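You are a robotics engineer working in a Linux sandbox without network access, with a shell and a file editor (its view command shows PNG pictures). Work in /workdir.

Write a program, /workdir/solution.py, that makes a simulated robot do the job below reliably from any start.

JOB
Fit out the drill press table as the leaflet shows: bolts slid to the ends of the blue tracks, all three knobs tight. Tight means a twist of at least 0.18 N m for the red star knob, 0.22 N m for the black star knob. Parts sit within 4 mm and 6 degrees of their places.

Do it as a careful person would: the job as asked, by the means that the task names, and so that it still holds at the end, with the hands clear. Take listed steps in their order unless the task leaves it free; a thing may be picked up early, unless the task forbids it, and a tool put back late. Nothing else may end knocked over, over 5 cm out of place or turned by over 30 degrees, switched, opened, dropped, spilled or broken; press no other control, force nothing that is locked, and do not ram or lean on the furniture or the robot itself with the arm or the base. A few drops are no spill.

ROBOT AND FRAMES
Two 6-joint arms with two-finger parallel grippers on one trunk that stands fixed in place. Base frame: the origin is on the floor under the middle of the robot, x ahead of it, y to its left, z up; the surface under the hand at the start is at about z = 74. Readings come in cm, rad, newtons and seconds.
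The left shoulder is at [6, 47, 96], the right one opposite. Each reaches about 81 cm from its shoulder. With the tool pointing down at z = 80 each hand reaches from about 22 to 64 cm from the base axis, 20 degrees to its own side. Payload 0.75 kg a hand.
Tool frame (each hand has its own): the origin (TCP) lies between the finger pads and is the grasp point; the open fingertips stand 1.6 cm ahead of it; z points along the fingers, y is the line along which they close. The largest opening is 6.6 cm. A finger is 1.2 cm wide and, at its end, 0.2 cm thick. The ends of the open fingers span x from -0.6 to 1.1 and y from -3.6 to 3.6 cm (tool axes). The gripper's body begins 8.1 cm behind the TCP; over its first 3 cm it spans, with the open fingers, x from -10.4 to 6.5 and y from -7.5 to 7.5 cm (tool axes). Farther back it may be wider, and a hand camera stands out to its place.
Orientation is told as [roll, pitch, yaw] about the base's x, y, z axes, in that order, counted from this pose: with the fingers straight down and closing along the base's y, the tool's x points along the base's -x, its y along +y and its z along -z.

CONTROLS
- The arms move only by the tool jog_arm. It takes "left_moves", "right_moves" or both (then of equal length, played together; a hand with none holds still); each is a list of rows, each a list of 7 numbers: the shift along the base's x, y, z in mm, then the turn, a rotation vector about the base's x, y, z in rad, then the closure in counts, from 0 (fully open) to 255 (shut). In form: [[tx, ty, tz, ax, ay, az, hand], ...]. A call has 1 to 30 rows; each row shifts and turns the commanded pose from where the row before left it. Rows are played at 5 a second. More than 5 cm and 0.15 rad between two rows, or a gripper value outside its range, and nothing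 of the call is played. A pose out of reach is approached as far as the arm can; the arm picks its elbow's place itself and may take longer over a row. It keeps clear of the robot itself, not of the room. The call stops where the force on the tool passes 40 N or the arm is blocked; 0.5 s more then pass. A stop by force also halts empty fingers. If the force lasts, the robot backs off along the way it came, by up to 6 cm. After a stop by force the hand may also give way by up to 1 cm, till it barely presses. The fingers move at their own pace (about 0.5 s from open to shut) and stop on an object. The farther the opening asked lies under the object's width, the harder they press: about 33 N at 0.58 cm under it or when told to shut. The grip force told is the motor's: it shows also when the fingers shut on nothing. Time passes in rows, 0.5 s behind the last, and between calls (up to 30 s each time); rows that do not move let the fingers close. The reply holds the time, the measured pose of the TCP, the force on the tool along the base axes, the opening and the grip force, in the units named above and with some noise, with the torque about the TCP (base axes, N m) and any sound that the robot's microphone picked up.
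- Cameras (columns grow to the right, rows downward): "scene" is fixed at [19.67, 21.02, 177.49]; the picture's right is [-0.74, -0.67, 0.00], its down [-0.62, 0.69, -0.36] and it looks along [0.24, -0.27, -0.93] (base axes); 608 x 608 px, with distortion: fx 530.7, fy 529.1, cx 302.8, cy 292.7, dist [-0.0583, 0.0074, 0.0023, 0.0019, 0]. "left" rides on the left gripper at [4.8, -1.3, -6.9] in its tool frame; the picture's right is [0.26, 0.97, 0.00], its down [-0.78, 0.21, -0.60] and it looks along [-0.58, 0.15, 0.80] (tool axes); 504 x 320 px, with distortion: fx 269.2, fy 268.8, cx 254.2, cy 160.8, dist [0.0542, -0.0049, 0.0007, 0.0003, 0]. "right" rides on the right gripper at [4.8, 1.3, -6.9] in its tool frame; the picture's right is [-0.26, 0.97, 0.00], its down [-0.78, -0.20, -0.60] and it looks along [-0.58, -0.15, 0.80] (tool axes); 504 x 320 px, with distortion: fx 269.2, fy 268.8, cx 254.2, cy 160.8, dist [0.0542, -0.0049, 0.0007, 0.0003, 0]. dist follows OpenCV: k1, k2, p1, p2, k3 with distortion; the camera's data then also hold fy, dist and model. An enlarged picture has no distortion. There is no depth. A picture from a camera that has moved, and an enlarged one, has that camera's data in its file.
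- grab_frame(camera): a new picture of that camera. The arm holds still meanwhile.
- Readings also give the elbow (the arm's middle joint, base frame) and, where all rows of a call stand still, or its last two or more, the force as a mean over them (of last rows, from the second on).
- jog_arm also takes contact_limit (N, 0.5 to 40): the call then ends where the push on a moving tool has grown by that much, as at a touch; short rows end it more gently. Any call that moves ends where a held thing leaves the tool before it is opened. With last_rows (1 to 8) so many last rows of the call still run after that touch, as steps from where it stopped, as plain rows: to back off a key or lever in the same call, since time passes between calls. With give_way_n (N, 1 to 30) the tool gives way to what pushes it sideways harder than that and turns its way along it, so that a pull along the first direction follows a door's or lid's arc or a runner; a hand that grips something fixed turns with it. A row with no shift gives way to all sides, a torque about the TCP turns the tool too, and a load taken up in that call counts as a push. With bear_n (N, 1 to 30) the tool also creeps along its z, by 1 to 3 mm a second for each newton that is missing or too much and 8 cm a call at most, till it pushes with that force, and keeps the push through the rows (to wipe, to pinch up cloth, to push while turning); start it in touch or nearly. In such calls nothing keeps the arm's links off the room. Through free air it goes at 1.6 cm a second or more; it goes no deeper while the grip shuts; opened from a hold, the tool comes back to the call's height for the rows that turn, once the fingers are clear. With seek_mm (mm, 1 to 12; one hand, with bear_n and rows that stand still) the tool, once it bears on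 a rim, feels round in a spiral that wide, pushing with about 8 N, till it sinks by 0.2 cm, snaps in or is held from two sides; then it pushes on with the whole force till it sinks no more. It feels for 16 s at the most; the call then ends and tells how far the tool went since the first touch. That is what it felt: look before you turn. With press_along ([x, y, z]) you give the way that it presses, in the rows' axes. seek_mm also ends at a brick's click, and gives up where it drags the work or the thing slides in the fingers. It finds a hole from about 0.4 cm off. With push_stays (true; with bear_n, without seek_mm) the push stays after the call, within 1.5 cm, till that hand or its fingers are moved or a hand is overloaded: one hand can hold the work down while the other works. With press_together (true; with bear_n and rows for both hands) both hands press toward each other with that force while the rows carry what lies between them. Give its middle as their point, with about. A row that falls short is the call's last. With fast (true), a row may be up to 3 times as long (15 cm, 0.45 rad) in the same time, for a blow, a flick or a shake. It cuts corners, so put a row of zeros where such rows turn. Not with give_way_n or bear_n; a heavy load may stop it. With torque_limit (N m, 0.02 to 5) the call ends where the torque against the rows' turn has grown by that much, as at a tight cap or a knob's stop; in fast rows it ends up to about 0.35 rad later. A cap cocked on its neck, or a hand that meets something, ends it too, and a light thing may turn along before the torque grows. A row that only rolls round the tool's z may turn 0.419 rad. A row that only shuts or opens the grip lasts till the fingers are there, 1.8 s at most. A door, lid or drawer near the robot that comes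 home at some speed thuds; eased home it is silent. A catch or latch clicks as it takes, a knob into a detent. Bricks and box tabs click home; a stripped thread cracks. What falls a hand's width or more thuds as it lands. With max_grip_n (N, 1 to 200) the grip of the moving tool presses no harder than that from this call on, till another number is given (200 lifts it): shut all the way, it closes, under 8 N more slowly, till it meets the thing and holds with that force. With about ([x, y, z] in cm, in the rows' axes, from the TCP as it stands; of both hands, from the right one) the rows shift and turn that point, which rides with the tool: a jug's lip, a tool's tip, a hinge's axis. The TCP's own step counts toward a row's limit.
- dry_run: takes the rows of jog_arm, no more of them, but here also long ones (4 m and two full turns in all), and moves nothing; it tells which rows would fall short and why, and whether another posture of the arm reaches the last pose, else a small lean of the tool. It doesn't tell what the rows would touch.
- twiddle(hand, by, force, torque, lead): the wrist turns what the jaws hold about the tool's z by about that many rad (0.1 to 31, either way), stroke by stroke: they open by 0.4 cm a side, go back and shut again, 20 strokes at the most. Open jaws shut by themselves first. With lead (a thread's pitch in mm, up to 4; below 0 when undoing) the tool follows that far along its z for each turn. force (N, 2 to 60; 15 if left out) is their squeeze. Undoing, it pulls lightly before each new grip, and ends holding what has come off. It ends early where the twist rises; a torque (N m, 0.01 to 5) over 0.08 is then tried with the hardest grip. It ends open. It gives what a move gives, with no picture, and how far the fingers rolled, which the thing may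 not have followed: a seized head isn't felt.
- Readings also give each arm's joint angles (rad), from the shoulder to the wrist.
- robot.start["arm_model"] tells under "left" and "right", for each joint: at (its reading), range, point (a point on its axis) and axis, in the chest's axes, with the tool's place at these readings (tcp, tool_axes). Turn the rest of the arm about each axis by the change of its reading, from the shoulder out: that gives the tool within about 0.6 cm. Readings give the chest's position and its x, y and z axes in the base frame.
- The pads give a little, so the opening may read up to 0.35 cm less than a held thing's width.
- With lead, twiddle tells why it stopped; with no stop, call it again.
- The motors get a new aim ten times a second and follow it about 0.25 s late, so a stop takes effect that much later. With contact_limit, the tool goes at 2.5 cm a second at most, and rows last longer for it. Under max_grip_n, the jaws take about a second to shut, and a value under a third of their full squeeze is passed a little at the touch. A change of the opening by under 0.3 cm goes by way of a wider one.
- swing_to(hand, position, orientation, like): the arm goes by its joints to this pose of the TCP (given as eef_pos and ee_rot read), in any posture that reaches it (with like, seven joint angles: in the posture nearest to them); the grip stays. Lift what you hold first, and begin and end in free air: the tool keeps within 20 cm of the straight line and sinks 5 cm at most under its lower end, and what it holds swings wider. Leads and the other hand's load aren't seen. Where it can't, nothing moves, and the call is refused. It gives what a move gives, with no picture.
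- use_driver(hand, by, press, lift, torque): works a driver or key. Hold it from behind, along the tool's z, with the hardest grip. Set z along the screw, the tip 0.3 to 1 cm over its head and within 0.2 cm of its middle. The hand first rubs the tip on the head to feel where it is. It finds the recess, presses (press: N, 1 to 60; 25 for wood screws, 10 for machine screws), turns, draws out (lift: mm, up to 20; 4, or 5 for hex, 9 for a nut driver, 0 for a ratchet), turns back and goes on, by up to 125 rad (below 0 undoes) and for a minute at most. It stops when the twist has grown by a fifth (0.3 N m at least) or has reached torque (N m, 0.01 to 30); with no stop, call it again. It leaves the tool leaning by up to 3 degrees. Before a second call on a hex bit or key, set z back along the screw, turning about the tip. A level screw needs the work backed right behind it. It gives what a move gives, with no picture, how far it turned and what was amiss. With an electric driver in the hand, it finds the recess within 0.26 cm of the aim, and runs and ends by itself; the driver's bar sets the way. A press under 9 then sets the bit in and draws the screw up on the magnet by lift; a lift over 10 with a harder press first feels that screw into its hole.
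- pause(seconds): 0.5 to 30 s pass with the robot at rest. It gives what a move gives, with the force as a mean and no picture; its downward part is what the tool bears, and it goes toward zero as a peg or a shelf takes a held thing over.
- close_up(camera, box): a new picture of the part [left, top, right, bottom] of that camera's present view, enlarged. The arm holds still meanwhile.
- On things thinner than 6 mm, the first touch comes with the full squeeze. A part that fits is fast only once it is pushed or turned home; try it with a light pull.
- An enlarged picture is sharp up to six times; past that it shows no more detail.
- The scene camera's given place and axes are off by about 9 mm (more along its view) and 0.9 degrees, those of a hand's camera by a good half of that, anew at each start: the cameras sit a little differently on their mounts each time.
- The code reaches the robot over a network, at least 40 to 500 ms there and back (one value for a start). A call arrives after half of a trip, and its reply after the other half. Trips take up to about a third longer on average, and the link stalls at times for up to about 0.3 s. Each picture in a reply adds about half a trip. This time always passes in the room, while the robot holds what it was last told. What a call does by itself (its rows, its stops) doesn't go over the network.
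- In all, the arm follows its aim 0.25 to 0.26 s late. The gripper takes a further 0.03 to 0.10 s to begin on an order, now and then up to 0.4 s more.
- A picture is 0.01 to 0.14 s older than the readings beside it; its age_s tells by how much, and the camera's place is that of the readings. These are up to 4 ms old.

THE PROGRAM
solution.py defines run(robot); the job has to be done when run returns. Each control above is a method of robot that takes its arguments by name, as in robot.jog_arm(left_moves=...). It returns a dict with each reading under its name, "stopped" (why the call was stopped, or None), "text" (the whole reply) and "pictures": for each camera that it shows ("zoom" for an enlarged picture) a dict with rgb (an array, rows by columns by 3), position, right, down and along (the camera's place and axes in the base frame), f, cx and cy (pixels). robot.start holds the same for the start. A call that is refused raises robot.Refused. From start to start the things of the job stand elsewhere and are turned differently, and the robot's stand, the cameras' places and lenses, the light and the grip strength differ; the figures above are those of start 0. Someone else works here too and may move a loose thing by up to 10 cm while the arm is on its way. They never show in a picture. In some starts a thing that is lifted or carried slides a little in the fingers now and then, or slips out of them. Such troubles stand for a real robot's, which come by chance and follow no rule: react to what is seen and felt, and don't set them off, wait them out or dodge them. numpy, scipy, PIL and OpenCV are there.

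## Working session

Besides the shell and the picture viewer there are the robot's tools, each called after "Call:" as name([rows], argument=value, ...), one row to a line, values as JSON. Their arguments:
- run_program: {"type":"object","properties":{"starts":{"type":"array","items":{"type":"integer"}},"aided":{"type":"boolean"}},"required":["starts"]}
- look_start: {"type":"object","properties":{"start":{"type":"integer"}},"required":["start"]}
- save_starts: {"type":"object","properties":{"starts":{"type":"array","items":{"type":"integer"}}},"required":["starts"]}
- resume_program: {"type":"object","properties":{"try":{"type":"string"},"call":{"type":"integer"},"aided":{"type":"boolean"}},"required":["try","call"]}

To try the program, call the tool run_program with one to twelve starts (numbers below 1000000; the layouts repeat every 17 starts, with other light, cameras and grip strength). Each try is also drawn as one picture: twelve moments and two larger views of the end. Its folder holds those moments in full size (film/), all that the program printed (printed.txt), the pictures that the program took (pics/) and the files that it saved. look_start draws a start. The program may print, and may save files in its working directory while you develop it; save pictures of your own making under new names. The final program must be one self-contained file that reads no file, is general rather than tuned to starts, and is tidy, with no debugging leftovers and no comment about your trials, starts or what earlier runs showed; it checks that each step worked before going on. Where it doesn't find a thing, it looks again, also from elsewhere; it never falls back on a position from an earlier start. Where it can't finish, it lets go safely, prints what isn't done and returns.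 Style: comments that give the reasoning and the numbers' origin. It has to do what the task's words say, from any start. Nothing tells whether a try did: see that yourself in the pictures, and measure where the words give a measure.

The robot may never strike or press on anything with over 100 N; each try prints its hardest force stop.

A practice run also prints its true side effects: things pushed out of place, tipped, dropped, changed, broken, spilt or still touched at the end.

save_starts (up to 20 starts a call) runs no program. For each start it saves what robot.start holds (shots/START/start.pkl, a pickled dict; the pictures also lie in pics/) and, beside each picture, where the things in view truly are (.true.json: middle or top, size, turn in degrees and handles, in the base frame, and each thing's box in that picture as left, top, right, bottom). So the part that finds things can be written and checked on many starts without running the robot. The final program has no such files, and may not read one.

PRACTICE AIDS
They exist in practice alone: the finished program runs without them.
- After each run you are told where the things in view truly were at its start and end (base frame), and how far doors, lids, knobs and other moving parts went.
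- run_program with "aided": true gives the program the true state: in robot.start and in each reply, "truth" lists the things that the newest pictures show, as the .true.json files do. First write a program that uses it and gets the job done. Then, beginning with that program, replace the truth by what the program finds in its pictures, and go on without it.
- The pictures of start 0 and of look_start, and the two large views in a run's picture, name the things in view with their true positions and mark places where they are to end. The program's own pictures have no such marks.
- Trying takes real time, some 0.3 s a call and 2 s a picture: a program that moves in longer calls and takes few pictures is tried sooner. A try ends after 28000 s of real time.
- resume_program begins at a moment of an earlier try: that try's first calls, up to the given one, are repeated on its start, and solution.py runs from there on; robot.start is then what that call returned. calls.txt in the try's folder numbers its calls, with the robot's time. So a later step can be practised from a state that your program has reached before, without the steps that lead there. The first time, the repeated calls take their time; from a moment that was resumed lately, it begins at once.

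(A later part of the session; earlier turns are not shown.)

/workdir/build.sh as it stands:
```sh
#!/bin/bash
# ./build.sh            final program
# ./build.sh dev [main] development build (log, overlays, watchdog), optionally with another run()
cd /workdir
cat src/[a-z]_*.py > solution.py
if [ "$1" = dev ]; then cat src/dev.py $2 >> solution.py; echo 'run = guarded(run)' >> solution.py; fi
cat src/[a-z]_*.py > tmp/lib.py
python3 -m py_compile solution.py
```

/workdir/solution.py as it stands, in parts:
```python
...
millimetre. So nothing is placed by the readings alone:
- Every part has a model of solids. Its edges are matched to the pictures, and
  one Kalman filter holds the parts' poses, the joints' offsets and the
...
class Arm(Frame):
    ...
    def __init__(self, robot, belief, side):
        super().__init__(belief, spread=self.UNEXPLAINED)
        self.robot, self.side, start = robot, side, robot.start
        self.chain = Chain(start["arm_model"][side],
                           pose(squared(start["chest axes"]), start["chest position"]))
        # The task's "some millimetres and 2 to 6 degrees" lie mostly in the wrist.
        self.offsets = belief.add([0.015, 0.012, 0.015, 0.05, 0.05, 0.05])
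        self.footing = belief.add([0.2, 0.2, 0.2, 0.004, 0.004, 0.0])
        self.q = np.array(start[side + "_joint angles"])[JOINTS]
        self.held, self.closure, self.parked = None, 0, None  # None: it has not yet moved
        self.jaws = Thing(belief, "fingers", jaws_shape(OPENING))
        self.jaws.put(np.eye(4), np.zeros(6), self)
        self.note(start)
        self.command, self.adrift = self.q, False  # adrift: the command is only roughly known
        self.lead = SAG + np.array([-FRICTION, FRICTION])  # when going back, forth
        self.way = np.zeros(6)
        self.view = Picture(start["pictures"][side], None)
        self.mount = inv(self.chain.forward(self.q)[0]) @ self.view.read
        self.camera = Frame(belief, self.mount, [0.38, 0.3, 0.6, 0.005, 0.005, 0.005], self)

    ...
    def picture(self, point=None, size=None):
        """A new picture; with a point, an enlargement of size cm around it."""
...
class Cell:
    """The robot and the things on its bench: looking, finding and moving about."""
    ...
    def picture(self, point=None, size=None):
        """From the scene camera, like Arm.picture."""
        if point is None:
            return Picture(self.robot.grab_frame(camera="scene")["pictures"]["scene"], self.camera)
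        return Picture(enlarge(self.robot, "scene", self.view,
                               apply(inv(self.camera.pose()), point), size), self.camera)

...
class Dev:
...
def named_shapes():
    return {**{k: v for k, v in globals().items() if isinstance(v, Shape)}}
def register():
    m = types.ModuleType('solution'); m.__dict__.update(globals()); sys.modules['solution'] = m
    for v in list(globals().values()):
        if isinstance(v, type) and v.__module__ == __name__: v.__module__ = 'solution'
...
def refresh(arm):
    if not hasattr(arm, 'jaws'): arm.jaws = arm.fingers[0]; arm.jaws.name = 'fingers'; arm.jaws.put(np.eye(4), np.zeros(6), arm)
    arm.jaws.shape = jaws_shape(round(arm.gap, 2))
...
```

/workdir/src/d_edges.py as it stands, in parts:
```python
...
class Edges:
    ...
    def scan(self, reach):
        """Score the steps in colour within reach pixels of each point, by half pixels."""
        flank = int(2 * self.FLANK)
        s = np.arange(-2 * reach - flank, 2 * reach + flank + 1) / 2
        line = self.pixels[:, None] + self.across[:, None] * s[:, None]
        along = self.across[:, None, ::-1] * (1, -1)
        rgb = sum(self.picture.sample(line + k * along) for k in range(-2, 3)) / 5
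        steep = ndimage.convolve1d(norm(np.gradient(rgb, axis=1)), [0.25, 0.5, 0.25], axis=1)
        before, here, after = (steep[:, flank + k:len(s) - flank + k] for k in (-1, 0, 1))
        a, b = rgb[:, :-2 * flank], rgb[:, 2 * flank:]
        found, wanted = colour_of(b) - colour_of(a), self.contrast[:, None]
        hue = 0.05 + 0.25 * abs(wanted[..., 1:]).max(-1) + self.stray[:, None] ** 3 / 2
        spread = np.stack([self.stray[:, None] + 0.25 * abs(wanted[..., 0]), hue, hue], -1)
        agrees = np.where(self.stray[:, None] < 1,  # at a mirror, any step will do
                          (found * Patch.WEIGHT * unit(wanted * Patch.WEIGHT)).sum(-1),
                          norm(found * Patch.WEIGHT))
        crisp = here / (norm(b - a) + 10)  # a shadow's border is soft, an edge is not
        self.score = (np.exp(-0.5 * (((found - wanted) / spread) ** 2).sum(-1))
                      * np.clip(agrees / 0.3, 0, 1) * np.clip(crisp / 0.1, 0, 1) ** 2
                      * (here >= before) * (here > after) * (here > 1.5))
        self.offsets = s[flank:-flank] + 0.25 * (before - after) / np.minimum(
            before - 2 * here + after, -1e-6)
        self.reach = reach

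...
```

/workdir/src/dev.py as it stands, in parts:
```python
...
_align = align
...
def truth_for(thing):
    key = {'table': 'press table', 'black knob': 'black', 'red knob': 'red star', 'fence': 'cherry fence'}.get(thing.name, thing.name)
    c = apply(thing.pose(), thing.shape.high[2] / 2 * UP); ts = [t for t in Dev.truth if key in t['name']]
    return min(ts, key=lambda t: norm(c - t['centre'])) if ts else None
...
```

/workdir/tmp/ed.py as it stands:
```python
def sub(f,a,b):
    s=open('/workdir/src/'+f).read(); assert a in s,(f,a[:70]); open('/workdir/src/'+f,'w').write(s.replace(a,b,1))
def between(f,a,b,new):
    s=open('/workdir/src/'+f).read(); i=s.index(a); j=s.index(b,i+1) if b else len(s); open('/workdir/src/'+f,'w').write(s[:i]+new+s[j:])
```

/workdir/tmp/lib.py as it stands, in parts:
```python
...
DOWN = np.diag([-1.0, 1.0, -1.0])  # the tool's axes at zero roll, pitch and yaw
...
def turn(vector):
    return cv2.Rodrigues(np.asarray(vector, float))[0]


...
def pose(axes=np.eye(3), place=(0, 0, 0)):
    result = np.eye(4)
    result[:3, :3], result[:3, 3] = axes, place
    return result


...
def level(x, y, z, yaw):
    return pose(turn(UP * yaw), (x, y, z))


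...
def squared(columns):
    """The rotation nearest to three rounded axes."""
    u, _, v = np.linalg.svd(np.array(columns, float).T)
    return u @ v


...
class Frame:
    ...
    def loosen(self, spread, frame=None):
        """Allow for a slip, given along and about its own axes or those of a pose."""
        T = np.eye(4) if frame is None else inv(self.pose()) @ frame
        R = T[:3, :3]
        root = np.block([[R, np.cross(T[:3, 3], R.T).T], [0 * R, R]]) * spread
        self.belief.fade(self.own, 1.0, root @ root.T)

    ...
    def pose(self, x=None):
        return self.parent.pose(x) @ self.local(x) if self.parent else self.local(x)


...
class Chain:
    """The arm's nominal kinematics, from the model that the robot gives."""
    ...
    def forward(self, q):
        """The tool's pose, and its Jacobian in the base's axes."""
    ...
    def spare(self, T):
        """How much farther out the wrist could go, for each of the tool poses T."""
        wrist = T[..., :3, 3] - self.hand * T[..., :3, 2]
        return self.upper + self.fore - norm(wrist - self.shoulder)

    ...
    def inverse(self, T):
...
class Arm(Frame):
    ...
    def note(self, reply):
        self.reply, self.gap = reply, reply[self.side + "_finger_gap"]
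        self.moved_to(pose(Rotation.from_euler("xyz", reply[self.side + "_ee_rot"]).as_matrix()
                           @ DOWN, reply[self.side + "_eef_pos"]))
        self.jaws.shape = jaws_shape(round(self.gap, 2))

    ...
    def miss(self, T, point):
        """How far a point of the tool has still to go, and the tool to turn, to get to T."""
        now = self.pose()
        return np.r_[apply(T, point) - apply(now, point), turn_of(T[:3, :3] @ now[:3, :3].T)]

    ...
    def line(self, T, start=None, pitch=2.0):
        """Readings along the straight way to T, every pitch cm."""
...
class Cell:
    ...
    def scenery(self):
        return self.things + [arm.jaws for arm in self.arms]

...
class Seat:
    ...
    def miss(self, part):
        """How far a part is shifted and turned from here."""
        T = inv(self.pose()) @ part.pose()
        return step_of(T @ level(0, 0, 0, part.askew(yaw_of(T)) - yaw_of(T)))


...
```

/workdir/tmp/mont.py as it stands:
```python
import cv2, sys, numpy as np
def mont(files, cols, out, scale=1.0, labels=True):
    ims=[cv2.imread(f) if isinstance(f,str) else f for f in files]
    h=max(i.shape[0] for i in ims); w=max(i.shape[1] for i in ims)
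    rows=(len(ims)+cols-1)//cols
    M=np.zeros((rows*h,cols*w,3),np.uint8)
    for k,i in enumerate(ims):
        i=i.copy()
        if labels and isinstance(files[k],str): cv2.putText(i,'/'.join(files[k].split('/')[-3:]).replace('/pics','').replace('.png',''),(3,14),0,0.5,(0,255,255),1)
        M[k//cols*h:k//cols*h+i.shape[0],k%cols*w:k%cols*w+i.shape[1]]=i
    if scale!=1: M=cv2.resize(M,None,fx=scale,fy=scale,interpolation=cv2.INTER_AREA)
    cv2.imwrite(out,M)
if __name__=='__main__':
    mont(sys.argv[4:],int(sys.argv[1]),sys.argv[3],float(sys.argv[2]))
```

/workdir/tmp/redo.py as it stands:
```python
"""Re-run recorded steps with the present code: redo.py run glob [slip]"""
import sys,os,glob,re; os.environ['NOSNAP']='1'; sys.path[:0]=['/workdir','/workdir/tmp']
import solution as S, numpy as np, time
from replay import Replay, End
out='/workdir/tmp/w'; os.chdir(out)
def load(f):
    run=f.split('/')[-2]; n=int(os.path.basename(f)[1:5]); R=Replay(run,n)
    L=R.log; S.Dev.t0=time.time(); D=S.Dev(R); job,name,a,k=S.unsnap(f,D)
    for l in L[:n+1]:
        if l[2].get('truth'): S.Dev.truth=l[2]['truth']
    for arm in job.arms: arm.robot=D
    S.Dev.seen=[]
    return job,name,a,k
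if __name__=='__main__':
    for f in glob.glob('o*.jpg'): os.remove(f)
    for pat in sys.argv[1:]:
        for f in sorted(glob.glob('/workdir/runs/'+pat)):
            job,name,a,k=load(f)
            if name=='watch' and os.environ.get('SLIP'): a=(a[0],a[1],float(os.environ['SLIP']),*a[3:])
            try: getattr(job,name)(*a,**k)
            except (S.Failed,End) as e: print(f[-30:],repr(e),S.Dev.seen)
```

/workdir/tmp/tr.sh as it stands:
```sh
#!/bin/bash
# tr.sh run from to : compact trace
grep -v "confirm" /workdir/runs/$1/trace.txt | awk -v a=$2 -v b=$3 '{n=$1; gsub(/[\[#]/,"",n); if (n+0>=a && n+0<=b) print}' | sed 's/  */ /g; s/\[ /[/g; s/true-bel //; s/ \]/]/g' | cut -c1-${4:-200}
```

View /workdir/tmp/m.png

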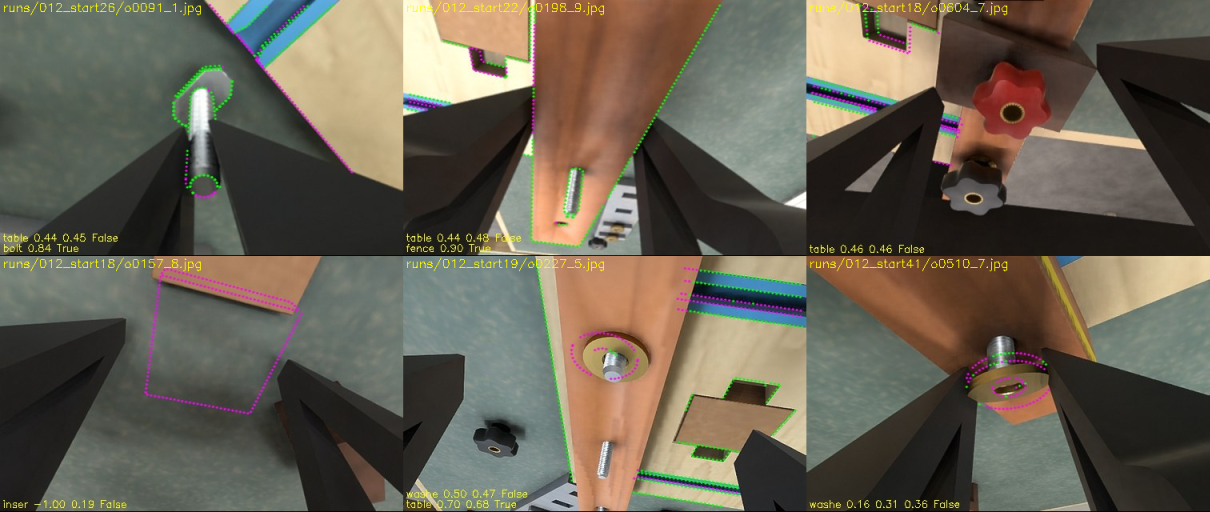

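```bash
cd /workdir; cat > tmp/crop.py <<'E'
"""crop.py out scale file:x0,y0,x1,y1 ..."""
import sys,cv2,numpy as np,glob
s=float(sys.argv[2]); ims=[]
for a in sys.argv[3:]:
    f,b=a.split(':'); x0,y0,x1,y1=map(int,b.split(',')); ims.append(cv2.resize(cv2.imread(sorted(glob.glob(f))[0])[y0:y1,x0:x1],None,fx=s,fy=s,interpolation=cv2.INTER_CUBIC))
h=max(i.shape[0] for i in ims); cv2.imwrite(sys.argv[1],np.hstack([np.pad(i,((0,h-i.shape[0]),(0,4),(0,0))) for i in ims]))
E
python3 tmp/crop.py tmp/m.png 2.4 'runs/012_start26/o0091*:270,0,450,180' 'runs/012_start22/o0198*:0,0,180,180' 'runs/012_start18/o0604*:0,0,220,200'; cat runs/012_*/trace.txt | grep -o "table 0\.[0-9]*" | sort | uniq -c | awk '{s[int($3*10)]+=$1} END {for (k in s) print k/10, s[k]}' | sort
```

```text
0.1 1
0.4 11
0.5 48
0.6 55
0.7 60
0.8 64
0.9 49
```

View /workdir/tmp/m.png

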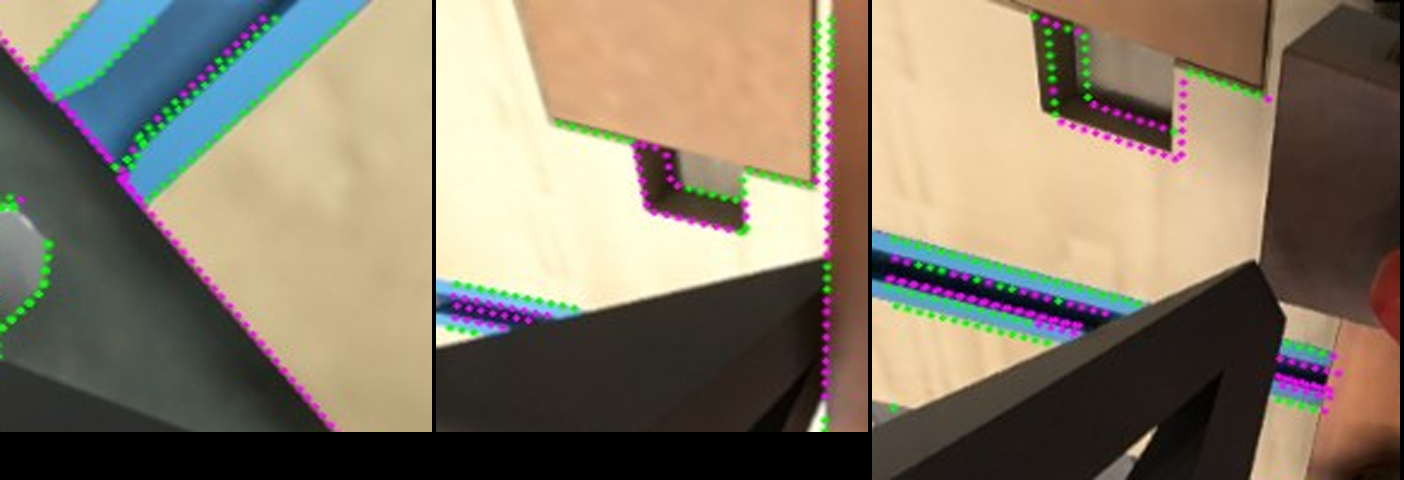

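```bash
cd /workdir; cat > tmp/cases.py <<'E'
"""cases.py runglob : dump every fit call of the recorded steps to tmp/cases/"""
from redo import *
import pickle,gzip
from multiprocessing import Pool
os.makedirs('/workdir/tmp/cases',exist_ok=True)
S.register(); S.overlay=lambda *a:None; S.say=S.note=lambda *a:None
names={id(v):n for n,v in S.named_shapes().items()}
class P(pickle.Pickler):
    def persistent_id(s,o):
        if isinstance(o,S.Shape): return ('shape',names.get(id(o)))
        if isinstance(o,S.Dev): return ('robot',)
        if isinstance(o,dict) and 'stopped' in o: return ('reply',pickle.dumps({k:v for k,v in o.items() if k not in('pictures','arm_model')}))
        if isinstance(o,np.ndarray) and o.ndim==3 and o.size>300000: return ('rgb',o.astype(np.uint8).tobytes() if o is cur[1] else None,o.shape)
cur=[None,None]; _f=S.Cell.fit
def fit(job,picture,thing,*a,**k):
    cur[1]=picture.rgb
    with gzip.open('/workdir/tmp/cases/%s_%04d_%s_%s.pkl'%(cur[0][0],S.Dev.n,cur[0][1],thing.name[:5].replace(' ','')),'wb',1) as f: P(f).dump((job,picture,thing,a,k,S.Dev.truth))
    return _f(job,picture,thing,*a,**k)
S.Cell.fit=fit
def one(f):
    job,name,a,k=load(f); cur[0]=(f.split('/')[-2].replace('start',''),name)
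    try: getattr(job,name)(*a,**k)
    except BaseException as e: pass
if __name__=='__main__':
    Pool(2).map(one,sorted(f for pat in sys.argv[1:] for n in ('watch','inspect','grasp','regrip') for f in glob.glob('/workdir/runs/%s/s*_%s.pkl'%(pat,n))),4)
E
cat > tmp/case.py <<'E'
import sys,os,glob,pickle,gzip; os.environ['NOSNAP']='1'; sys.path[:0]=['/workdir','/workdir/tmp']
import solution as S, numpy as np
os.chdir('/workdir/tmp/w')
def case(f):
    class U(pickle.Unpickler):
        def persistent_load(s,p):
            return S.named_shapes().get(p[1]) if p[0]=='shape' else pickle.loads(p[1]) if p[0]=='reply' else np.frombuffer(p[1],np.uint8).reshape(p[2]).astype(np.float32) if p[0]=='rgb' and p[1] else None
        def find_class(s,m,n): return getattr(S,n) if m=='solution' else super().find_class(m,n)
    job,picture,thing,a,k,S.Dev.truth=U(gzip.open(f)).load()
    for arm in job.arms: S.refresh(arm)
    if hasattr(picture,'vis'): del picture.vis
    return job,picture,thing,a,k
def files(*pats): return sorted(f for p in pats for f in glob.glob('/workdir/tmp/cases/'+p+'*'))
E
cd tmp; time OMP_NUM_THREADS=1 timeout 570 python3 cases.py '012_*'; ls cases | wc -l; du -sh cases
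```

```text
737
299M	cases
real	8m39.943s
user	13m11.741s
sys	0m27.214s
```

```bash
cd /workdir; cat > tmp/bench.py <<'E'
"""bench.py stride pats: shares at the believed pose and at displaced poses"""
from case import *
from multiprocessing import Pool
def one(f):
    job,pic,thing,a,k=case(f); B=job.belief; x,P=B.x.copy(),B.P.copy(); base=thing.base
    slips=a[1] if len(a)>1 else [np.zeros(6)]; frame=a[2] if len(a)>2 else None
    thing.loosen(slips[0],frame); r=S._align(pic,thing,job.scenery()); pos=r[0]; neg=None
    if pos is not None and thing.parent not in job.arms:
        g=np.random.default_rng(len(f)+sum(map(ord,f))); B.x,B.P=x.copy(),P.copy(); t=g.uniform(0,6.3); d=g.uniform(3,6)
        thing.base=base@S.level(d*np.cos(t),d*np.sin(t),0,g.normal()*0.2); thing.loosen(slips[-1],frame); neg=S._align(pic,thing,job.scenery())[0]
    return os.path.basename(f),thing.name+(' held' if thing.parent in job.arms else ''),pos,neg
if __name__=='__main__':
    R=Pool(2).map(one,files(*sys.argv[2:])[::int(sys.argv[1])],4); pickle.dump(R,open('bench.pkl','wb'))
    for n in sorted({r[1] for r in R}):
        p=[r[2] for r in R if r[1]==n and r[2] is not None]; q=[r[3] for r in R if r[1]==n and r[3] is not None]
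        if p: print('%-18s n%3d pos %s neg %s'%(n,len(p),np.percentile(p,[0,10,25,50]),np.percentile(q,[50,75,90,100]) if q else ''))
E
cd tmp; time OMP_NUM_THREADS=1 python3 bench.py 3 012; cd ..; PYTHONPATH=tmp python3 - <<'E'
from ed import *
sub('d_edges.py','''        hue = 0.05 + 0.25 * abs(wanted[..., 1:]).max(-1) + self.stray[:, None] ** 3 / 2
        spread = np.stack([self.stray[:, None] + 0.25 * abs(wanted[..., 0]), hue, hue], -1)
''','''        # Shade gathers in slots and at a thing's foot. It deepens a step and washes out its hue.
        deeper = np.maximum(0, (found[..., 0] - wanted[..., 0]) * np.sign(wanted[..., 0]))
        hue = (0.05 + 0.25 * abs(wanted[..., 1:]).max(-1) + self.stray[:, None] ** 3 / 2
               + 0.1 * deeper)
        spread = np.stack([self.stray[:, None] + 0.25 * abs(wanted[..., 0]) + 0.6 * deeper,
                           hue, hue], -1)
''')
E
./build.sh dev; cd tmp;  time OMP_NUM_THREADS=1 python3 bench.py 3 012
```

```text
black knob         n  2 pos [0.87 0.87 0.88 0.89] neg [0.09 0.09 0.09 0.09]
black knob held    n  3 pos [0.75 0.75 0.76 0.77] neg 
bolt               n 39 pos [0.4  0.55 0.6  0.8 ] neg [0.28 0.38 0.42 0.46]
bolt held          n 20 pos [0.56 0.77 0.81 0.86] neg 
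fence              n  5 pos [0.5  0.56 0.65 0.66] neg [0.01 0.02 0.08 0.12]
fence held         n 10 pos [0.86 0.86 0.88 0.92] neg 
hardware board     n 18 pos [0.76 0.82 0.83 0.86] neg [0.18 0.37 0.71 0.87]
insert             n  6 pos [0.91 0.95 1.   1.  ] neg [0.22 0.83 1.   1.  ]
insert held        n 27 pos [0.6  0.66 0.73 0.8 ] neg 
red knob           n  4 pos [0.8  0.81 0.83 0.87] neg [0.   0.03 0.04 0.05]
red knob held      n  4 pos [0.68 0.69 0.71 0.76] neg 
stop block         n  1 pos [0.95 0.95 0.95 0.95] neg [0.36 0.36 0.36 0.36]
stop block held    n  4 pos [0.6  0.66 0.75 0.8 ] neg 
table              n 92 pos [0.41 0.52 0.61 0.76] neg [0.2  0.34 0.53 0.98]
washer             n  3 pos [0.5  0.52 0.55 0.59] neg [0.13 0.18 0.2  0.22]
washer held        n  2 pos [0.67 0.68 0.7  0.73] neg 
black knob         n  2 pos [0.86 0.86 0.87 0.89] neg [0.09 0.09 0.09 0.09]
black knob held    n  3 pos [0.73 0.74 0.75 0.78] neg 
bolt               n 39 pos [0.4  0.53 0.6  0.78] neg [0.27 0.34 0.41 0.47]
bolt held          n 20 pos [0.56 0.77 0.84 0.88] neg 
fence              n  5 pos [0.5  0.56 0.65 0.66] neg [0.01 0.02 0.08 0.12]
fence held         n 10 pos [0.91 0.91 0.92 0.94] neg 
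hardware board     n 18 pos [0.77 0.81 0.84 0.86] neg [0.18 0.4  0.71 0.89]
insert             n  6 pos [0.97 0.98 1.   1.  ] neg [0.21 0.83 1.   1.  ]
insert held        n 27 pos [0.6  0.66 0.73 0.8 ] neg 
red knob           n  4 pos [0.8  0.81 0.83 0.87] neg [0.   0.03 0.04 0.05]
red knob held      n  4 pos [0.78 0.79 0.81 0.84] neg 
stop block         n  1 pos [0.95 0.95 0.95 0.95] neg [0.35 0.35 0.35 0.35]
stop block held    n  4 pos [0.67 0.71 0.77 0.8 ] neg 
table              n 92 pos [0.41 0.58 0.69 0.79] neg [0.22 0.36 0.59 0.99]
washer             n  3 pos [0.5  0.51 0.53 0.56] neg [0.1  0.16 0.19 0.22]
washer held        n  2 pos [0.72 0.73 0.74 0.77] neg 
real	3m33.970s
user	5m57.737s
sys	0m13.861s

real	3m41.272s
user	6m1.411s
sys	0m14.217s
```

```bash
cd /workdir; cat > tmp/worst.py <<'E'
"""worst.py name k : overlays of the k worst cases of the last bench; or worst.py - pats"""
from case import *
import cv2
if sys.argv[1]=='-': fs=files(*sys.argv[2:])
else:
    R=sorted([r for r in pickle.load(open('bench.pkl','rb')) if r[1]==sys.argv[1] and r[2] is not None],key=lambda r:r[2]); fs=['/workdir/tmp/cases/'+r[0] for r in R[:int(sys.argv[2])*int(sys.argv[3]):int(sys.argv[3])]]
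ims=[]
for f in fs:
    job,pic,thing,a,k=case(f); S.Dev.seen=[]; job.fit(pic,thing,*a,**k)
    if hasattr(pic,'vis'):
        cv2.putText(pic.vis,os.path.basename(f)[:-4],(3,12),0,.45,(0,255,255),1); ims.append(cv2.resize(pic.vis,(504,320)))
ims+=[0*ims[0]]*(-len(ims)%3); cv2.imwrite('/workdir/tmp/m.png',np.vstack([np.hstack(ims[i:i+3]) for i in range(0,len(ims),3)]))
E
cd tmp; python3 worst.py table 9 1
```

```text
(no output)
```

View /workdir/tmp/m.png

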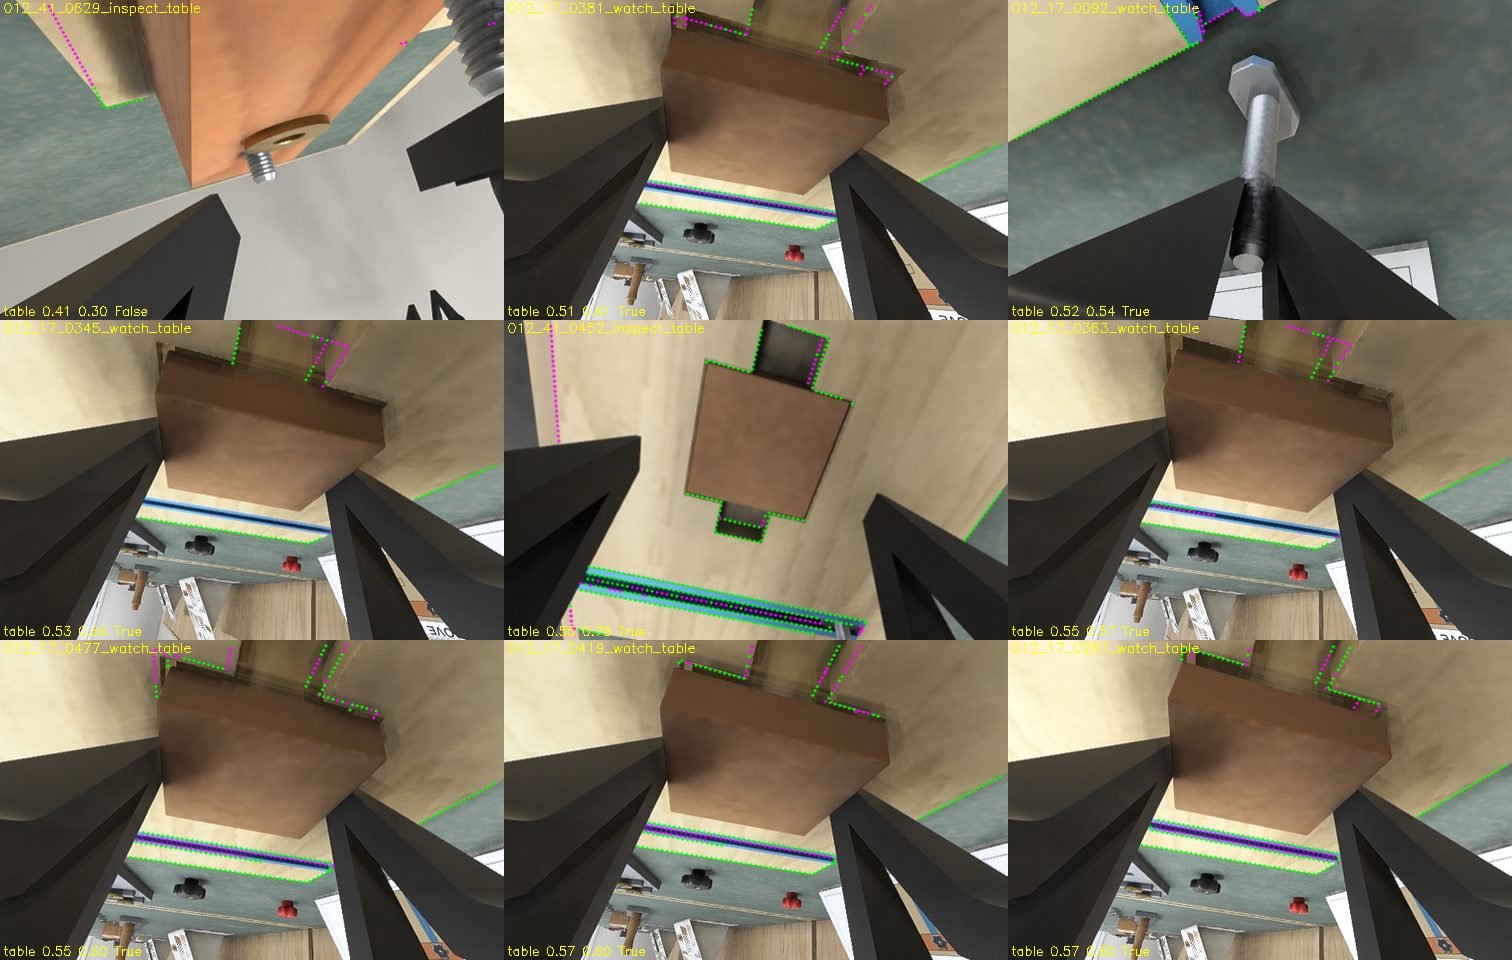

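```bash
cd /workdir; tmp/tr.sh 012_start17 38 300 175 | grep -v "^\[.*\] calibrate" | cut -c1-175 | head -50
```

```text
[38 t100] survey tab 0.1/-0 har 0.2/-0 fen 0.3/0 ins 0.4/0 bla 0.2/-1 red 0.2/-1 leaf True off [21 1 1 -49 -33 -69] [3 -1 0 -16 3 61] <table -1.00, fence -1.00, inser -1.00, b
[38 t100] route [0. 0. 0.] [] cost 13.6 <>
[51 t137] grasp right bolt True gap 0.63 lean 0 miss [-0.03 -0.05 0.03] <hardw 0.84, bolt 0.65 0.70, hardw 0.92, bolt 0.88>
[53 t141] watch miss [0.03 -0.13 3.92] [0. 0. 0.] hand [0. -0.02 -0.05] F [2. 2. 5.] [-0.03 -0.09 -0.02] y-0 tilt 0 <bolt 0.87>
[55 t144] watch miss [0.04 -0.16 0.63] [0. -0. -1.] hand [0.02 -0.01 -0.08] F [-2. -1. 5.] [-0.06 -0.12 -0.03] y1 tilt 0 <bolt 0.94>
[67 t158] watch miss [-0.05 0.03 0.01] [0. -0. -0.] hand [0.01 -0.01 -0.07] F [3. 1. 9.] [-0.07 -0.1 -0.01] y1 tilt 0 <bolt 0.94>
[72 t166] set_aside bolt bel [-7.89 17.03 2.7] y149 t0.0 | [-0.13 -0.02 0.] y2 tilt 0 <bolt 0.95>
[87 t200] grasp left bolt True gap 0.64 lean 18 miss [0.01 -0.03 0.08] <bolt 0.98, bolt 1.00>
[89 t204] watch miss [0.04 6.12 3.73] [0. -1. -2.] hand [-0.14 -0. 0.06] F [5. -5. 5.] [0.17 0.2 0.09] y1 tilt 0 <bolt 0.90, table 0.73 0.74>
[92 t211] watch miss [-0.12 -0.73 0.35] [-0. 1. 0.] hand [-0.08 0. -0.04] F [9. -6. 5.] [0.14 0.16 0.08] y1 tilt 1 <bolt 0.85, table 0.52 0.54>
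[104 t227] watch miss [-0.06 1.43 -0.06] [-2. 2. 1.] hand [-0.03 -0. -0.1] F [29. -15. -3.] [0.14 0.14 -0.01] y1 tilt 2 <bolt 0.73 0.89, table 0.85>
[117 t249] inspect True [0.02 -0.05 -0.01] bolt bel [9.5 6.19 4.27] y-179 t0.5 | [-0.13 0.05 0.03] y-2 tilt 0 <table 0.80, bolt 1.00>
[129 t280] grasp right bolt True gap 0.62 lean 36 miss [-0.07 -0.12 -0.01] <hardw 0.90, bolt 1.00, hardw 0.93, bolt 1.00>
[132 t290] watch miss [-0.29 9.35 3.74] [0. 1. 1.] hand [-0.08 0.01 -0.03] F [2. 1. 5.] [-0.1 -0.14 -0.02] y0 tilt 1 <bolt 0.86, table 0.65 0.63>
[135 t296] watch miss [-0.32 -0.66 0.08] [1. 0. -1.] hand [-0.07 0. -0.04] F [-3. -1. 6.] [-0.01 -0.12 -0.06] y1 tilt 1 <bolt 0.88, table 1.00>
[147 t311] watch miss [0.1 1.38 -0.1] [-0. -0. -0.] hand [-0.07 -0. -0.06] F [17. 11. -8.] [0.01 -0.04 0.03] y1 tilt 0 <bolt 0.91, table 0.80>
[159 t331] inspect False [0.04 -5.17 -0.02] bolt bel [-9.47 1.07 4.26] y-1 t0.3 | [-0.08 -0.08 0.04] y2 tilt 0 <table 0.66 0.65, bolt 0.98>
[175 t362] grasp right bolt True gap 0.62 lean 10 miss [0.12 0.09 0.06] <table 0.82, bolt 0.89, table 0.94, bolt 0.93>
[184 t375] inspect True [0.06 -0.16 -0.02] bolt bel [-9.44 6.09 4.26] y-1 t0.4 | [-0.08 0.03 0.04] y2 tilt 0 <table 0.91, bolt 0.97>
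[196 t397] grasp right bolt True gap 0.62 lean 1 miss [0.04 0.04 -0.05] <table 0.89, bolt -1.00, table 0.96, bolt 0.97>
[203 t406] inspect False [-0.03 -0.06 -0.01] bolt bel [-9.52 6.18 4.27] y-5 t0.2 | [-0.11 0.01 0.03] y5 tilt 0 <table 0.99, bolt 0.92>
[216 t428] grasp right bolt True gap 0.64 lean 0 miss [0.04 0.05 -0.01] <table 0.88, bolt 0.79, table 0.98, bolt 0.91>
[224 t438] inspect True [-0.03 -0.07 -0.02] bolt bel [-9.52 6.17 4.26] y3 t0.1 | [-0.02 0.07 0.04] y-3 tilt 0 <table 0.91, bolt 0.91>
[235 t465] grasp left insert True gap 5.51 lean 25 miss [-0.01 -0.03 0.11] <inser 0.87, inser 0.91>
[238 t474] watch miss [0.01 0.55 4.48] [1. -1. -1.] hand [-0.05 0.01 -0.13] F [-14. 11. 3.] [0.04 0.15 0.02] y0 tilt 1 <inser 0.76, table 0.67 0.73>
[240 t478] watch miss [0.02 -0.23 2.15] [-0. 0. -0.] hand [-0.05 0. -0.13] F [6. -5. 5.] [-0.01 0.11 0.05] y0 tilt 1 <inser 0.78, table 0.59 0.58>
[253 t497] watch miss [-0.07 -0.1 1.11] [-0. 1. -0.] hand [-0.01 0. -0.11] F [-5. 7. 11.] [-0.02 0.1 0.09] y0 tilt 1 <inser 0.66 0.83, table 0.65 0.65>
[255 t503] watch miss [0.08 0.19 1.54] [0. -0. 0.] hand [-0.01 0. -0.11] F [-5. 4. -8.] [-0. 0.09 0.06] y1 tilt 1 <inser 0.73 0.73 0.73, table 0.59 0.59>
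[265 t520] watch miss [-0.03 -0.12 1.07] [-0. 0. 0.] hand [-0.01 0. -0.11] F [-13. 10. 10.] [-0.04 0.12 0.13] y1 tilt 0 <inser 0.83, table 0.62 0.62>
[267 t525] watch miss [0.13 -0.09 1.85] [-0. -0. -0.] hand [-0.01 0. -0.11] F [20. -15. -9.] [0.02 0.15 0.05] y0 tilt 1 <inser 0.75 0.76 0.75, table 0.59 0.58>
[276 t541] watch miss [-0.3 0.01 1.23] [0. 1. 0.] hand [-0.01 0. -0.11] F [-9. 7. 14.] [0.15 0.2 0.17] y1 tilt 0 <inser 0.77, table 0.58 0.59>
[278 t546] watch miss [0.34 0.12 1.28] [0. -1. -0.] hand [-0. -0. -0.11] F [25. -20. -9.] [0.15 0.2 0.22] y1 tilt 1 <inser 0.77, table 0.57 0.62>
[292 t566] watch miss [-0.04 -0.17 1.03] [-0. -1. -0.] hand [-0.01 -0. -0.11] F [12. -6. 10.] [0.09 0.25 0.17] y0 tilt 2 <inser 0.70 0.80 0.78, table 0.63 0.62>
[294 t573] watch miss [0.11 0.05 1.95] [-0. -1. -0.] hand [-0.02 -0. -0.12] F [19. -16. -8.] [0.06 0.12 0.05] y0 tilt 2 <inser 0.73 0.72 0.74, table 0.62 0.61>
```

```bash
cd /workdir; grep "confirm fence" runs/012_start41/trace.txt | cut -c1-100 | awk 'NF>0' | head -12; tmp/tr.sh 012_start41 452 512 175; ls runs/012_start41/pics | sed -n 4,16p | tr '\n' ' '; python3 tmp/mont.py 3 0.9 tmp/m.png $(ls runs/012_start41/o04[6-9]*.jpg | tail -9)
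```

```text
   confirm fence [49.  20.5] 0.52 0.01 0.37 0.99 0.00
   confirm fence [45.  19.5] 0.48 0.01 0.40 0.86 0.00
   confirm fence [58.5 34.5] 0.07 0.01 0.07 0.01 0.00
   confirm fence [60.5 46. ] 0.10 0.01 0.10 0.01 0.00
   confirm fence [57.5 40. ] 0.19 0.01 0.15 0.01 0.00
   confirm fence [46.5 41. ] 0.01 0.01 0.07 0.01 0.00
   confirm fence [56. 36.] 0.26 0.14 0.16 0.01 0.00
   confirm fence [44.5 20. ] 0.61 0.01 0.73 0.01 0.00
   confirm fence [37.  19.5] 0.24 0.01 0.27 0.01 0.00
   confirm fence [40.  19.5] 0.43 0.02 0.36 0.01 0.00
   confirm fence [33.5 19. ] 0.26 0.01 0.27 0.01 0.00
   confirm fence [39.5 19.5] 0.60 0.01 0.52 0.36 0.00
[452 t1302] inspect True [-0.03 0. 0.04] insert bel [-0.03 -1.2 1.74] y-0 t0.3 | [-0.04 -0.1 -0.04] y0 tilt 0 <table 0.41 0.56, inser 0.89>
[464 t1326] grasp left fence True gap 3.92 lean 18 miss [0.01 0. -0.05] <fence 0.70 0.70, fence 0.83>
[466 t1331] watch miss [-0.34 -0.43 7.98] [-1. 1. -0.] hand [-0.02 -0. 0.06] F [-20. 23. -3.] [-0.12 0.02 0.02] y0 tilt 2 <fence 0.86, table 0.51 0.49>
[468 t1336] watch miss [-0.24 -0.06 4.31] [-0. 0. 0.] hand [-0.02 0. 0.06] F [7. -7. 3.] [-0.09 -0. -0.01] y-0 tilt 1 <fence 0.83, table 0.70 0.70>
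[474 t1345] watch miss [-0.26 -0.17 3.17] [-1. 1. 0.] hand [-0.03 -0. 0.07] F [10. -11. -9.] [-0.09 -0.11 -0.07] y-0 tilt 1 <fence 0.87, table 0.70 0.69>
[478 t1352] watch miss [0.19 0.14 0.01] [-0. -0. 0.] hand [-0.04 -0. 0.06] F [5. -4. 5.] [-0.1 -0.08 -0.01] y-0 tilt 0 <fence 0.93, table 0.59 0.69>
[483 t1364] inspect True [0.11 0.07 0.02] fence bel [0.12 6.31 5.22] y0 t0.2 | [-0.03 -0.01 -0.02] y-0 tilt 0 <table 0.74 0.73, fence 0.80>
[494 t1391] grasp right washer True gap 2.18 lean 25 miss [-0.04 -0.04 0.04] <hardw 0.91, washe 0.79, hardw 0.89, washe 0.86>
[496 t1396] watch miss [0.06 0.01 4.56] [-1. -0. 0.] hand [-0.02 -0.01 -0.07] F [-18. -29. -0.] [-0.12 -0.16 -0.1] y1 tilt 1 <washe 0.89, table 1.00, bolt 0.94>
[498 t1399] watch miss [0.01 -0.09 1.36] [-0. 0. 0.] hand [-0.03 -0.01 -0.08] F [5. 6. 5.] [-0.06 -0. -0.01] y0 tilt 1 <washe 0.70 0.70 0.71, table 1.00, bolt -1.00>
[510 t1415] recover Failed('the washer is not to be made out in the hand')
000_right.png 000_scene.json 000_scene.png 005_left.json 005_left.png 007_zoom.json 007_zoom.png 011_right.json 011_right.png 013_zoom.json 013_zoom.png 016_scene.json 016_scene.png 
```

View /workdir/tmp/m.png

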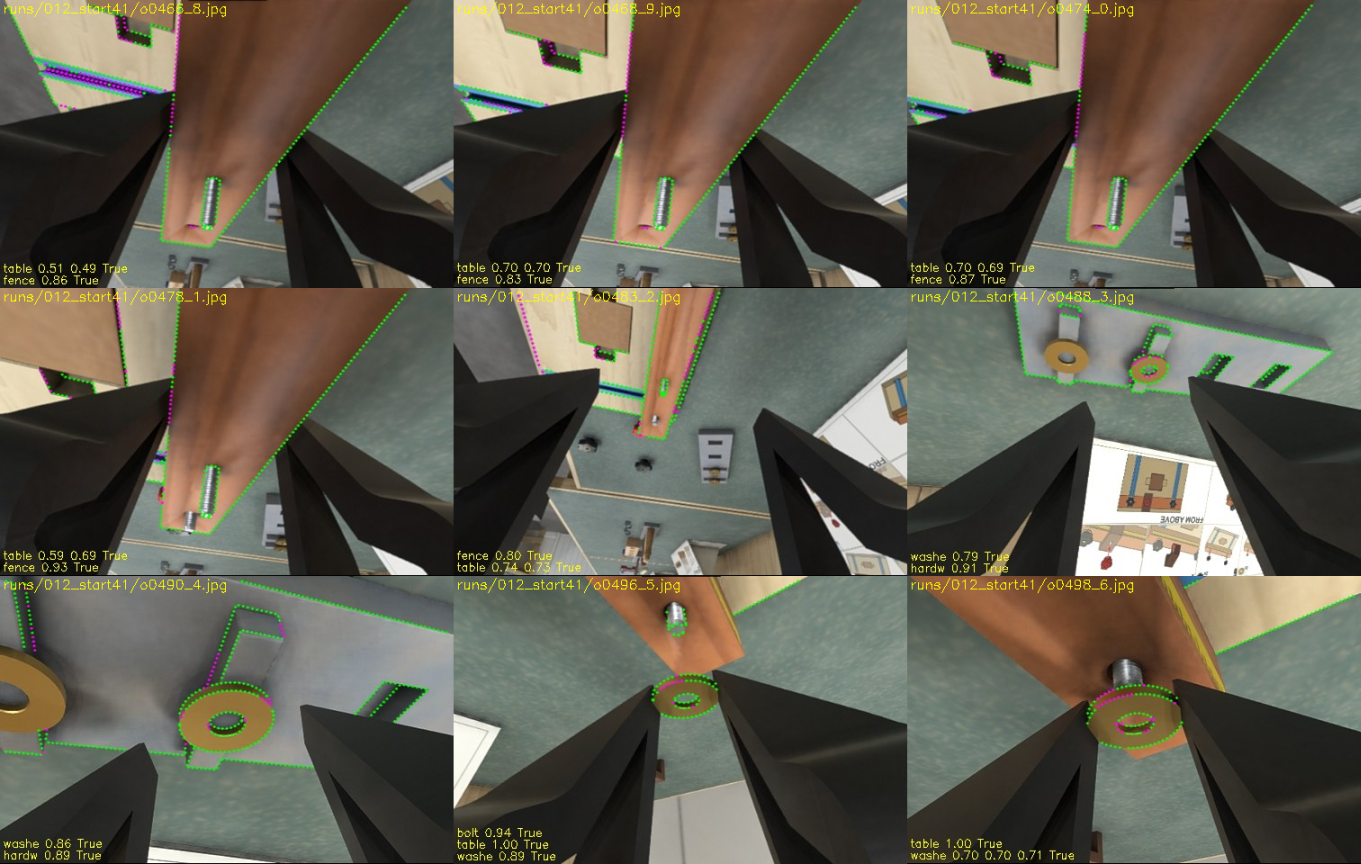

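```bash
cd /workdir; cat > tmp/path.py <<'E'
"""path.py run snapcall ncalls: the held part's miss after each logged call (belief frozen after the snapshot's step)"""
from redo import *
f=sorted(glob.glob('/workdir/runs/%s/s%04d_*.pkl'%(sys.argv[1],int(sys.argv[2]))))[-1]
S.say=S.note=lambda *a:None
job,name,a,k=load(f); getattr(job,name)(*a,**k); arm=a[0]; part=arm.held; seat=a[1]; L=arm.robot.r.log; n=arm.robot.r.i
for i in range(n+1,n+1+int(sys.argv[3])):
    nm,kw,d=L[i]
    if nm!='jog_arm': print(i,nm); continue
    q0=arm.q.copy(); arm.note(d); rows=np.array(kw[arm.side+'_moves'])
    t=S.truth_for(part) if d.get('truth') else None
    print(i,len(rows),'miss',seat.miss(part)[:3],np.degrees(seat.miss(part)[3:]).round(1),'dq',np.rint((arm.q-q0)/S.TICK).astype(int),'F',np.round(d[arm.side+'_force']),'spare %.1f'%arm.chain.spare(arm.pose()),d['stopped'] or '')
E
cd tmp; python3 path.py 012_start41 497 13; python3 path.py 012_start17 239 14
```

```text
499 2 miss [-0.01 -0.01  0.97] [ 0.2 -0.   0. ] dq [ 1  4  1 -5 -6 -1] F [4. 7. 5.] spare 3.5 
500 3 miss [ 0.28 -0.22  0.75] [-0.2 -0.8 -0. ] dq [ 0 -1  3 -1  8 -2] F [-4. -6. -8.] spare 3.6 
501 2 miss [0.03 0.08 1.3 ] [-0.1 -0.   0. ] dq [-1 -1 -7  0 -1  8] F [-5. -6. -8.] spare 3.5 
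502 2 miss [-0.24  0.05  1.45] [-0.1  0.6 -0. ] dq [ 1  0 -2  4 -5  0] F [10. 15. -4.] spare 3.4 
503 2 miss [-0.1  -0.03  1.39] [ 0.3 -0.1  0. ] dq [ 2 -1  2 -9  3  2] F [ 5.  7. -4.] spare 3.5 
504 3 miss [-0.02 -0.05  0.97] [ 0.1 -0.2 -0. ] dq [-1  4  1  4 -2 -6] F [4. 7. 6.] spare 3.5 
505 3 miss [ 0.28 -0.02  0.59] [-0.2 -0.6 -0. ] dq [-2  0  7  2 -1 -1] F [ 7. 12. -7.] spare 3.6 
506 2 miss [0.   0.04 1.17] [-0.1  0.1  0. ] dq [ 0 -2 -7  4  2 -1] F [15. 21. -6.] spare 3.5 
507 4 miss [-0.36  0.07  0.93] [ 0.4  1.  -0. ] dq [  2   2   5   3 -20  -1] F [6. 9. 8.] spare 3.6 
508 2 miss [-0.31  0.03  0.79] [ 0.3  1.  -0. ] dq [ 1 -1  5 -1 -4  4] F [ 9. 15.  8.] spare 3.6 
509 2 miss [-0.2   0.01  0.75] [ 0.3  0.6 -0. ] dq [-1  1 -3  1  7 -9] F [-15. -19.   6.] spare 3.6 
510 close_up
241 2 miss [-0.16 -0.03  1.67] [-0.3  0.2 -0.1] dq [  4   3   5   0 -11   0] F [ 4. -4.  5.] spare 3.4 
242 3 miss [0.05 0.23 1.44] [ 0.4 -0.4 -0.2] dq [0 1 2 1 7 0] F [ 14. -12.  -7.] spare 3.5 
243 2 miss [ 0.03 -0.08  1.56] [0.1 0.2 0.1] dq [-3 -1  1  3 -7 -3] F [ 13. -11.  -7.] spare 3.5 
244 2 miss [-0.12  0.01  1.59] [-0.1  0.2  0. ] dq [ 2  0 -1 -2 -1  3] F [ 15. -12.  -7.] spare 3.5 
245 2 miss [0.02 0.04 1.48] [ 0. -0. -0.] dq [-1 -1  4  0 -1 -1] F [ 22. -18.  -7.] spare 3.5 
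246 2 miss [0.06 0.06 1.47] [ 0.1 -0.  -0.1] dq [ 0  0  1  1  1 -1] F [ 22. -19.  -8.] spare 3.5 
247 2 miss [0.09 0.02 1.59] [ 0.  -0.  -0.1] dq [ 0 -2  1 -1  0  0] F [ 17. -13.  -8.] spare 3.6 
248 3 miss [0.04 0.15 1.58] [ 0.1 -0.1 -0. ] dq [ 2  0  0 -1  1  3] F [-23.  20.   3.] spare 3.6 
249 2 miss [-0.03 -0.    1.63] [-0.   0.1 -0.1] dq [-1  2 -5  1  0 -1] F [-25.  19.   4.] spare 3.5 
250 4 miss [-0.05 -0.1   1.1 ] [-0.1  0.3  0.1] dq [-1  6  0  3 -8 -3] F [-12.  11.   8.] spare 3.5 
251 2 miss [-0.07 -0.13  1.11] [-0.1  0.3  0.3] dq [ 0  0 -1 -1 -1  2] F [-22.  18.   7.] spare 3.5 
252 2 miss [-0.09 -0.13  1.11] [-0.2  0.4  0.2] dq [ 0 -1  1  1 -2 -2] F [-5.  7. 11.] spare 3.5 
253 close_up
254 3 miss [0.1  0.21 1.52] [ 0.3 -1.4  0.2] dq [  5   0 -15 -21  30  24] F [-5.  4. -8.] spare 3.3 Traceback (most recent call last):
  File "/workdir/tmp/path.py", line 9, in <module>
    q0=arm.q.copy(); arm.note(d); rows=np.array(kw[arm.side+'_moves'])
                                                ~~^^^^^^^^^^^^^^^^^^^
KeyError: 'right_moves'
```

```bash
cd /workdir; cat > tmp/jdata.py <<'E'
"""joint command / reading pairs of all logged calls -> tmp/w/jdata.pkl"""
import sys,glob,pickle; sys.path.insert(0,'/workdir/tmp')
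from lib import *
D=[]
for r in sorted(sum([glob.glob('/workdir/runs/'+p) for p in sys.argv[1:]],[])):
    L=pickle.load(open(r+'/log.pkl','rb')); s=L[0][2]; ch=pose(squared(s['chest axes']),s['chest position'])
    A={k:dict(c=Chain(s['arm_model'][k],ch),T=None,q=None,cmd=None) for k in ('left','right')}
    for i,(n,kw,d) in enumerate(L):
        if n not in('jog_arm','swing_to'): continue
        k=kw.get('hand') or ('left' if 'left_moves' in kw else 'right'); a=A[k]; c=a['c']
        q=c.inverse(pose(Rotation.from_euler('xyz',d[k+'_ee_rot']).as_matrix()@DOWN,d[k+'_eef_pos']))
        if n=='swing_to': a['T']=pose(Rotation.from_euler('xyz',kw['orientation']).as_matrix()@DOWN,kw['position'])
        elif a['T'] is not None:
            for w in kw[k+'_moves']: a['T']=pose(turn(w[3:6])@a['T'][:3,:3],a['T'][:3,3]+np.array(w[:3])/10)
        if d['stopped']: a['T']=None
        cmd=None if a['T'] is None else c.inverse(a['T'])
        if cmd is not None and a['cmd'] is not None and n=='jog_arm':
            T,J=c.forward(q); tau=J.T@np.r_[np.array(d[k+'_force'])/100,d[k+'_torque']]
            D.append(dict(run=r[14:],i=i,side=k,q0=a['q'],q=q,c0=a['cmd'],c=cmd,rows=len(kw[k+'_moves']),tau=tau,T=T,J=J,gap=d[k+'_finger_gap'],held=kw[k+'_moves'][-1][6]==255,sh=c.shoulder))
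        a['q'],a['cmd']=q,cmd
pickle.dump(D,open('/workdir/tmp/w/jdata.pkl','wb')); print(len(D))
E
python3 tmp/jdata.py '012_*' '010_*'; cat > tmp/jplot.py <<'E'
import pickle,numpy as np,cv2
D=pickle.load(open('/workdir/tmp/w/jdata.pkl','rb')); g=lambda k:np.array([d[k] for d in D])
q0,q,c0,c,tau=map(g,('q0','q','c0','c','tau')); small=(abs(c-c0).max(1)<0.07)&~g('held'); sg=np.where(g('side')=='left',1,1)
def plot(x,y,xr,yr,col=None,t=''):
    im=np.full((260,260,3),255,np.uint8); f=lambda v,r:((v-r[0])/(r[1]-r[0])*259).astype(int)
    for v in np.arange(-100,101,10): cv2.line(im,(int(f(np.array(v),xr)),0),(int(f(np.array(v),xr)),259),(0,0,0) if v==0 else (225,225,225)); cv2.line(im,(0,259-int(f(np.array(v),yr))),(259,259-int(f(np.array(v),yr))),(0,0,0) if v==0 else (225,225,225))
    for k,(a,b) in enumerate(zip(f(x,xr),f(y,yr))): cv2.circle(im,(int(a),259-int(b)),1,(200,0,0) if col is None else col[k],-1)
    cv2.putText(im,t,(3,12),0,.45,(0,0,255)); return im
rows=[[],[],[]]
for j in range(6):
    m=small; R=(-60,20) if j==1 else (-30,30); jit=np.random.uniform(-.5,.5,m.sum())
    rows[0].append(plot(1e3*(c-q0)[m,j],1e3*(q-q0)[m,j]+jit,R,(-25,25),t='j%d dq vs cmd-q0'%j))
    rows[1].append(plot(1e3*(c-q)[m,j],1e3*(q-q0)[m,j]+jit,R,(-25,25),t='dq vs final lag'))
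    rows[2].append(plot(1e3*(c-q)[m,j],tau[m,j]*[10,3,10,100,100,100][j],R,(-30,30),t='tau vs lag'))
cv2.imwrite('/workdir/tmp/m.png',np.vstack([np.hstack(r) for r in rows])); print(small.sum())
E
python3 tmp/jplot.py
```

```text
2823
895
```

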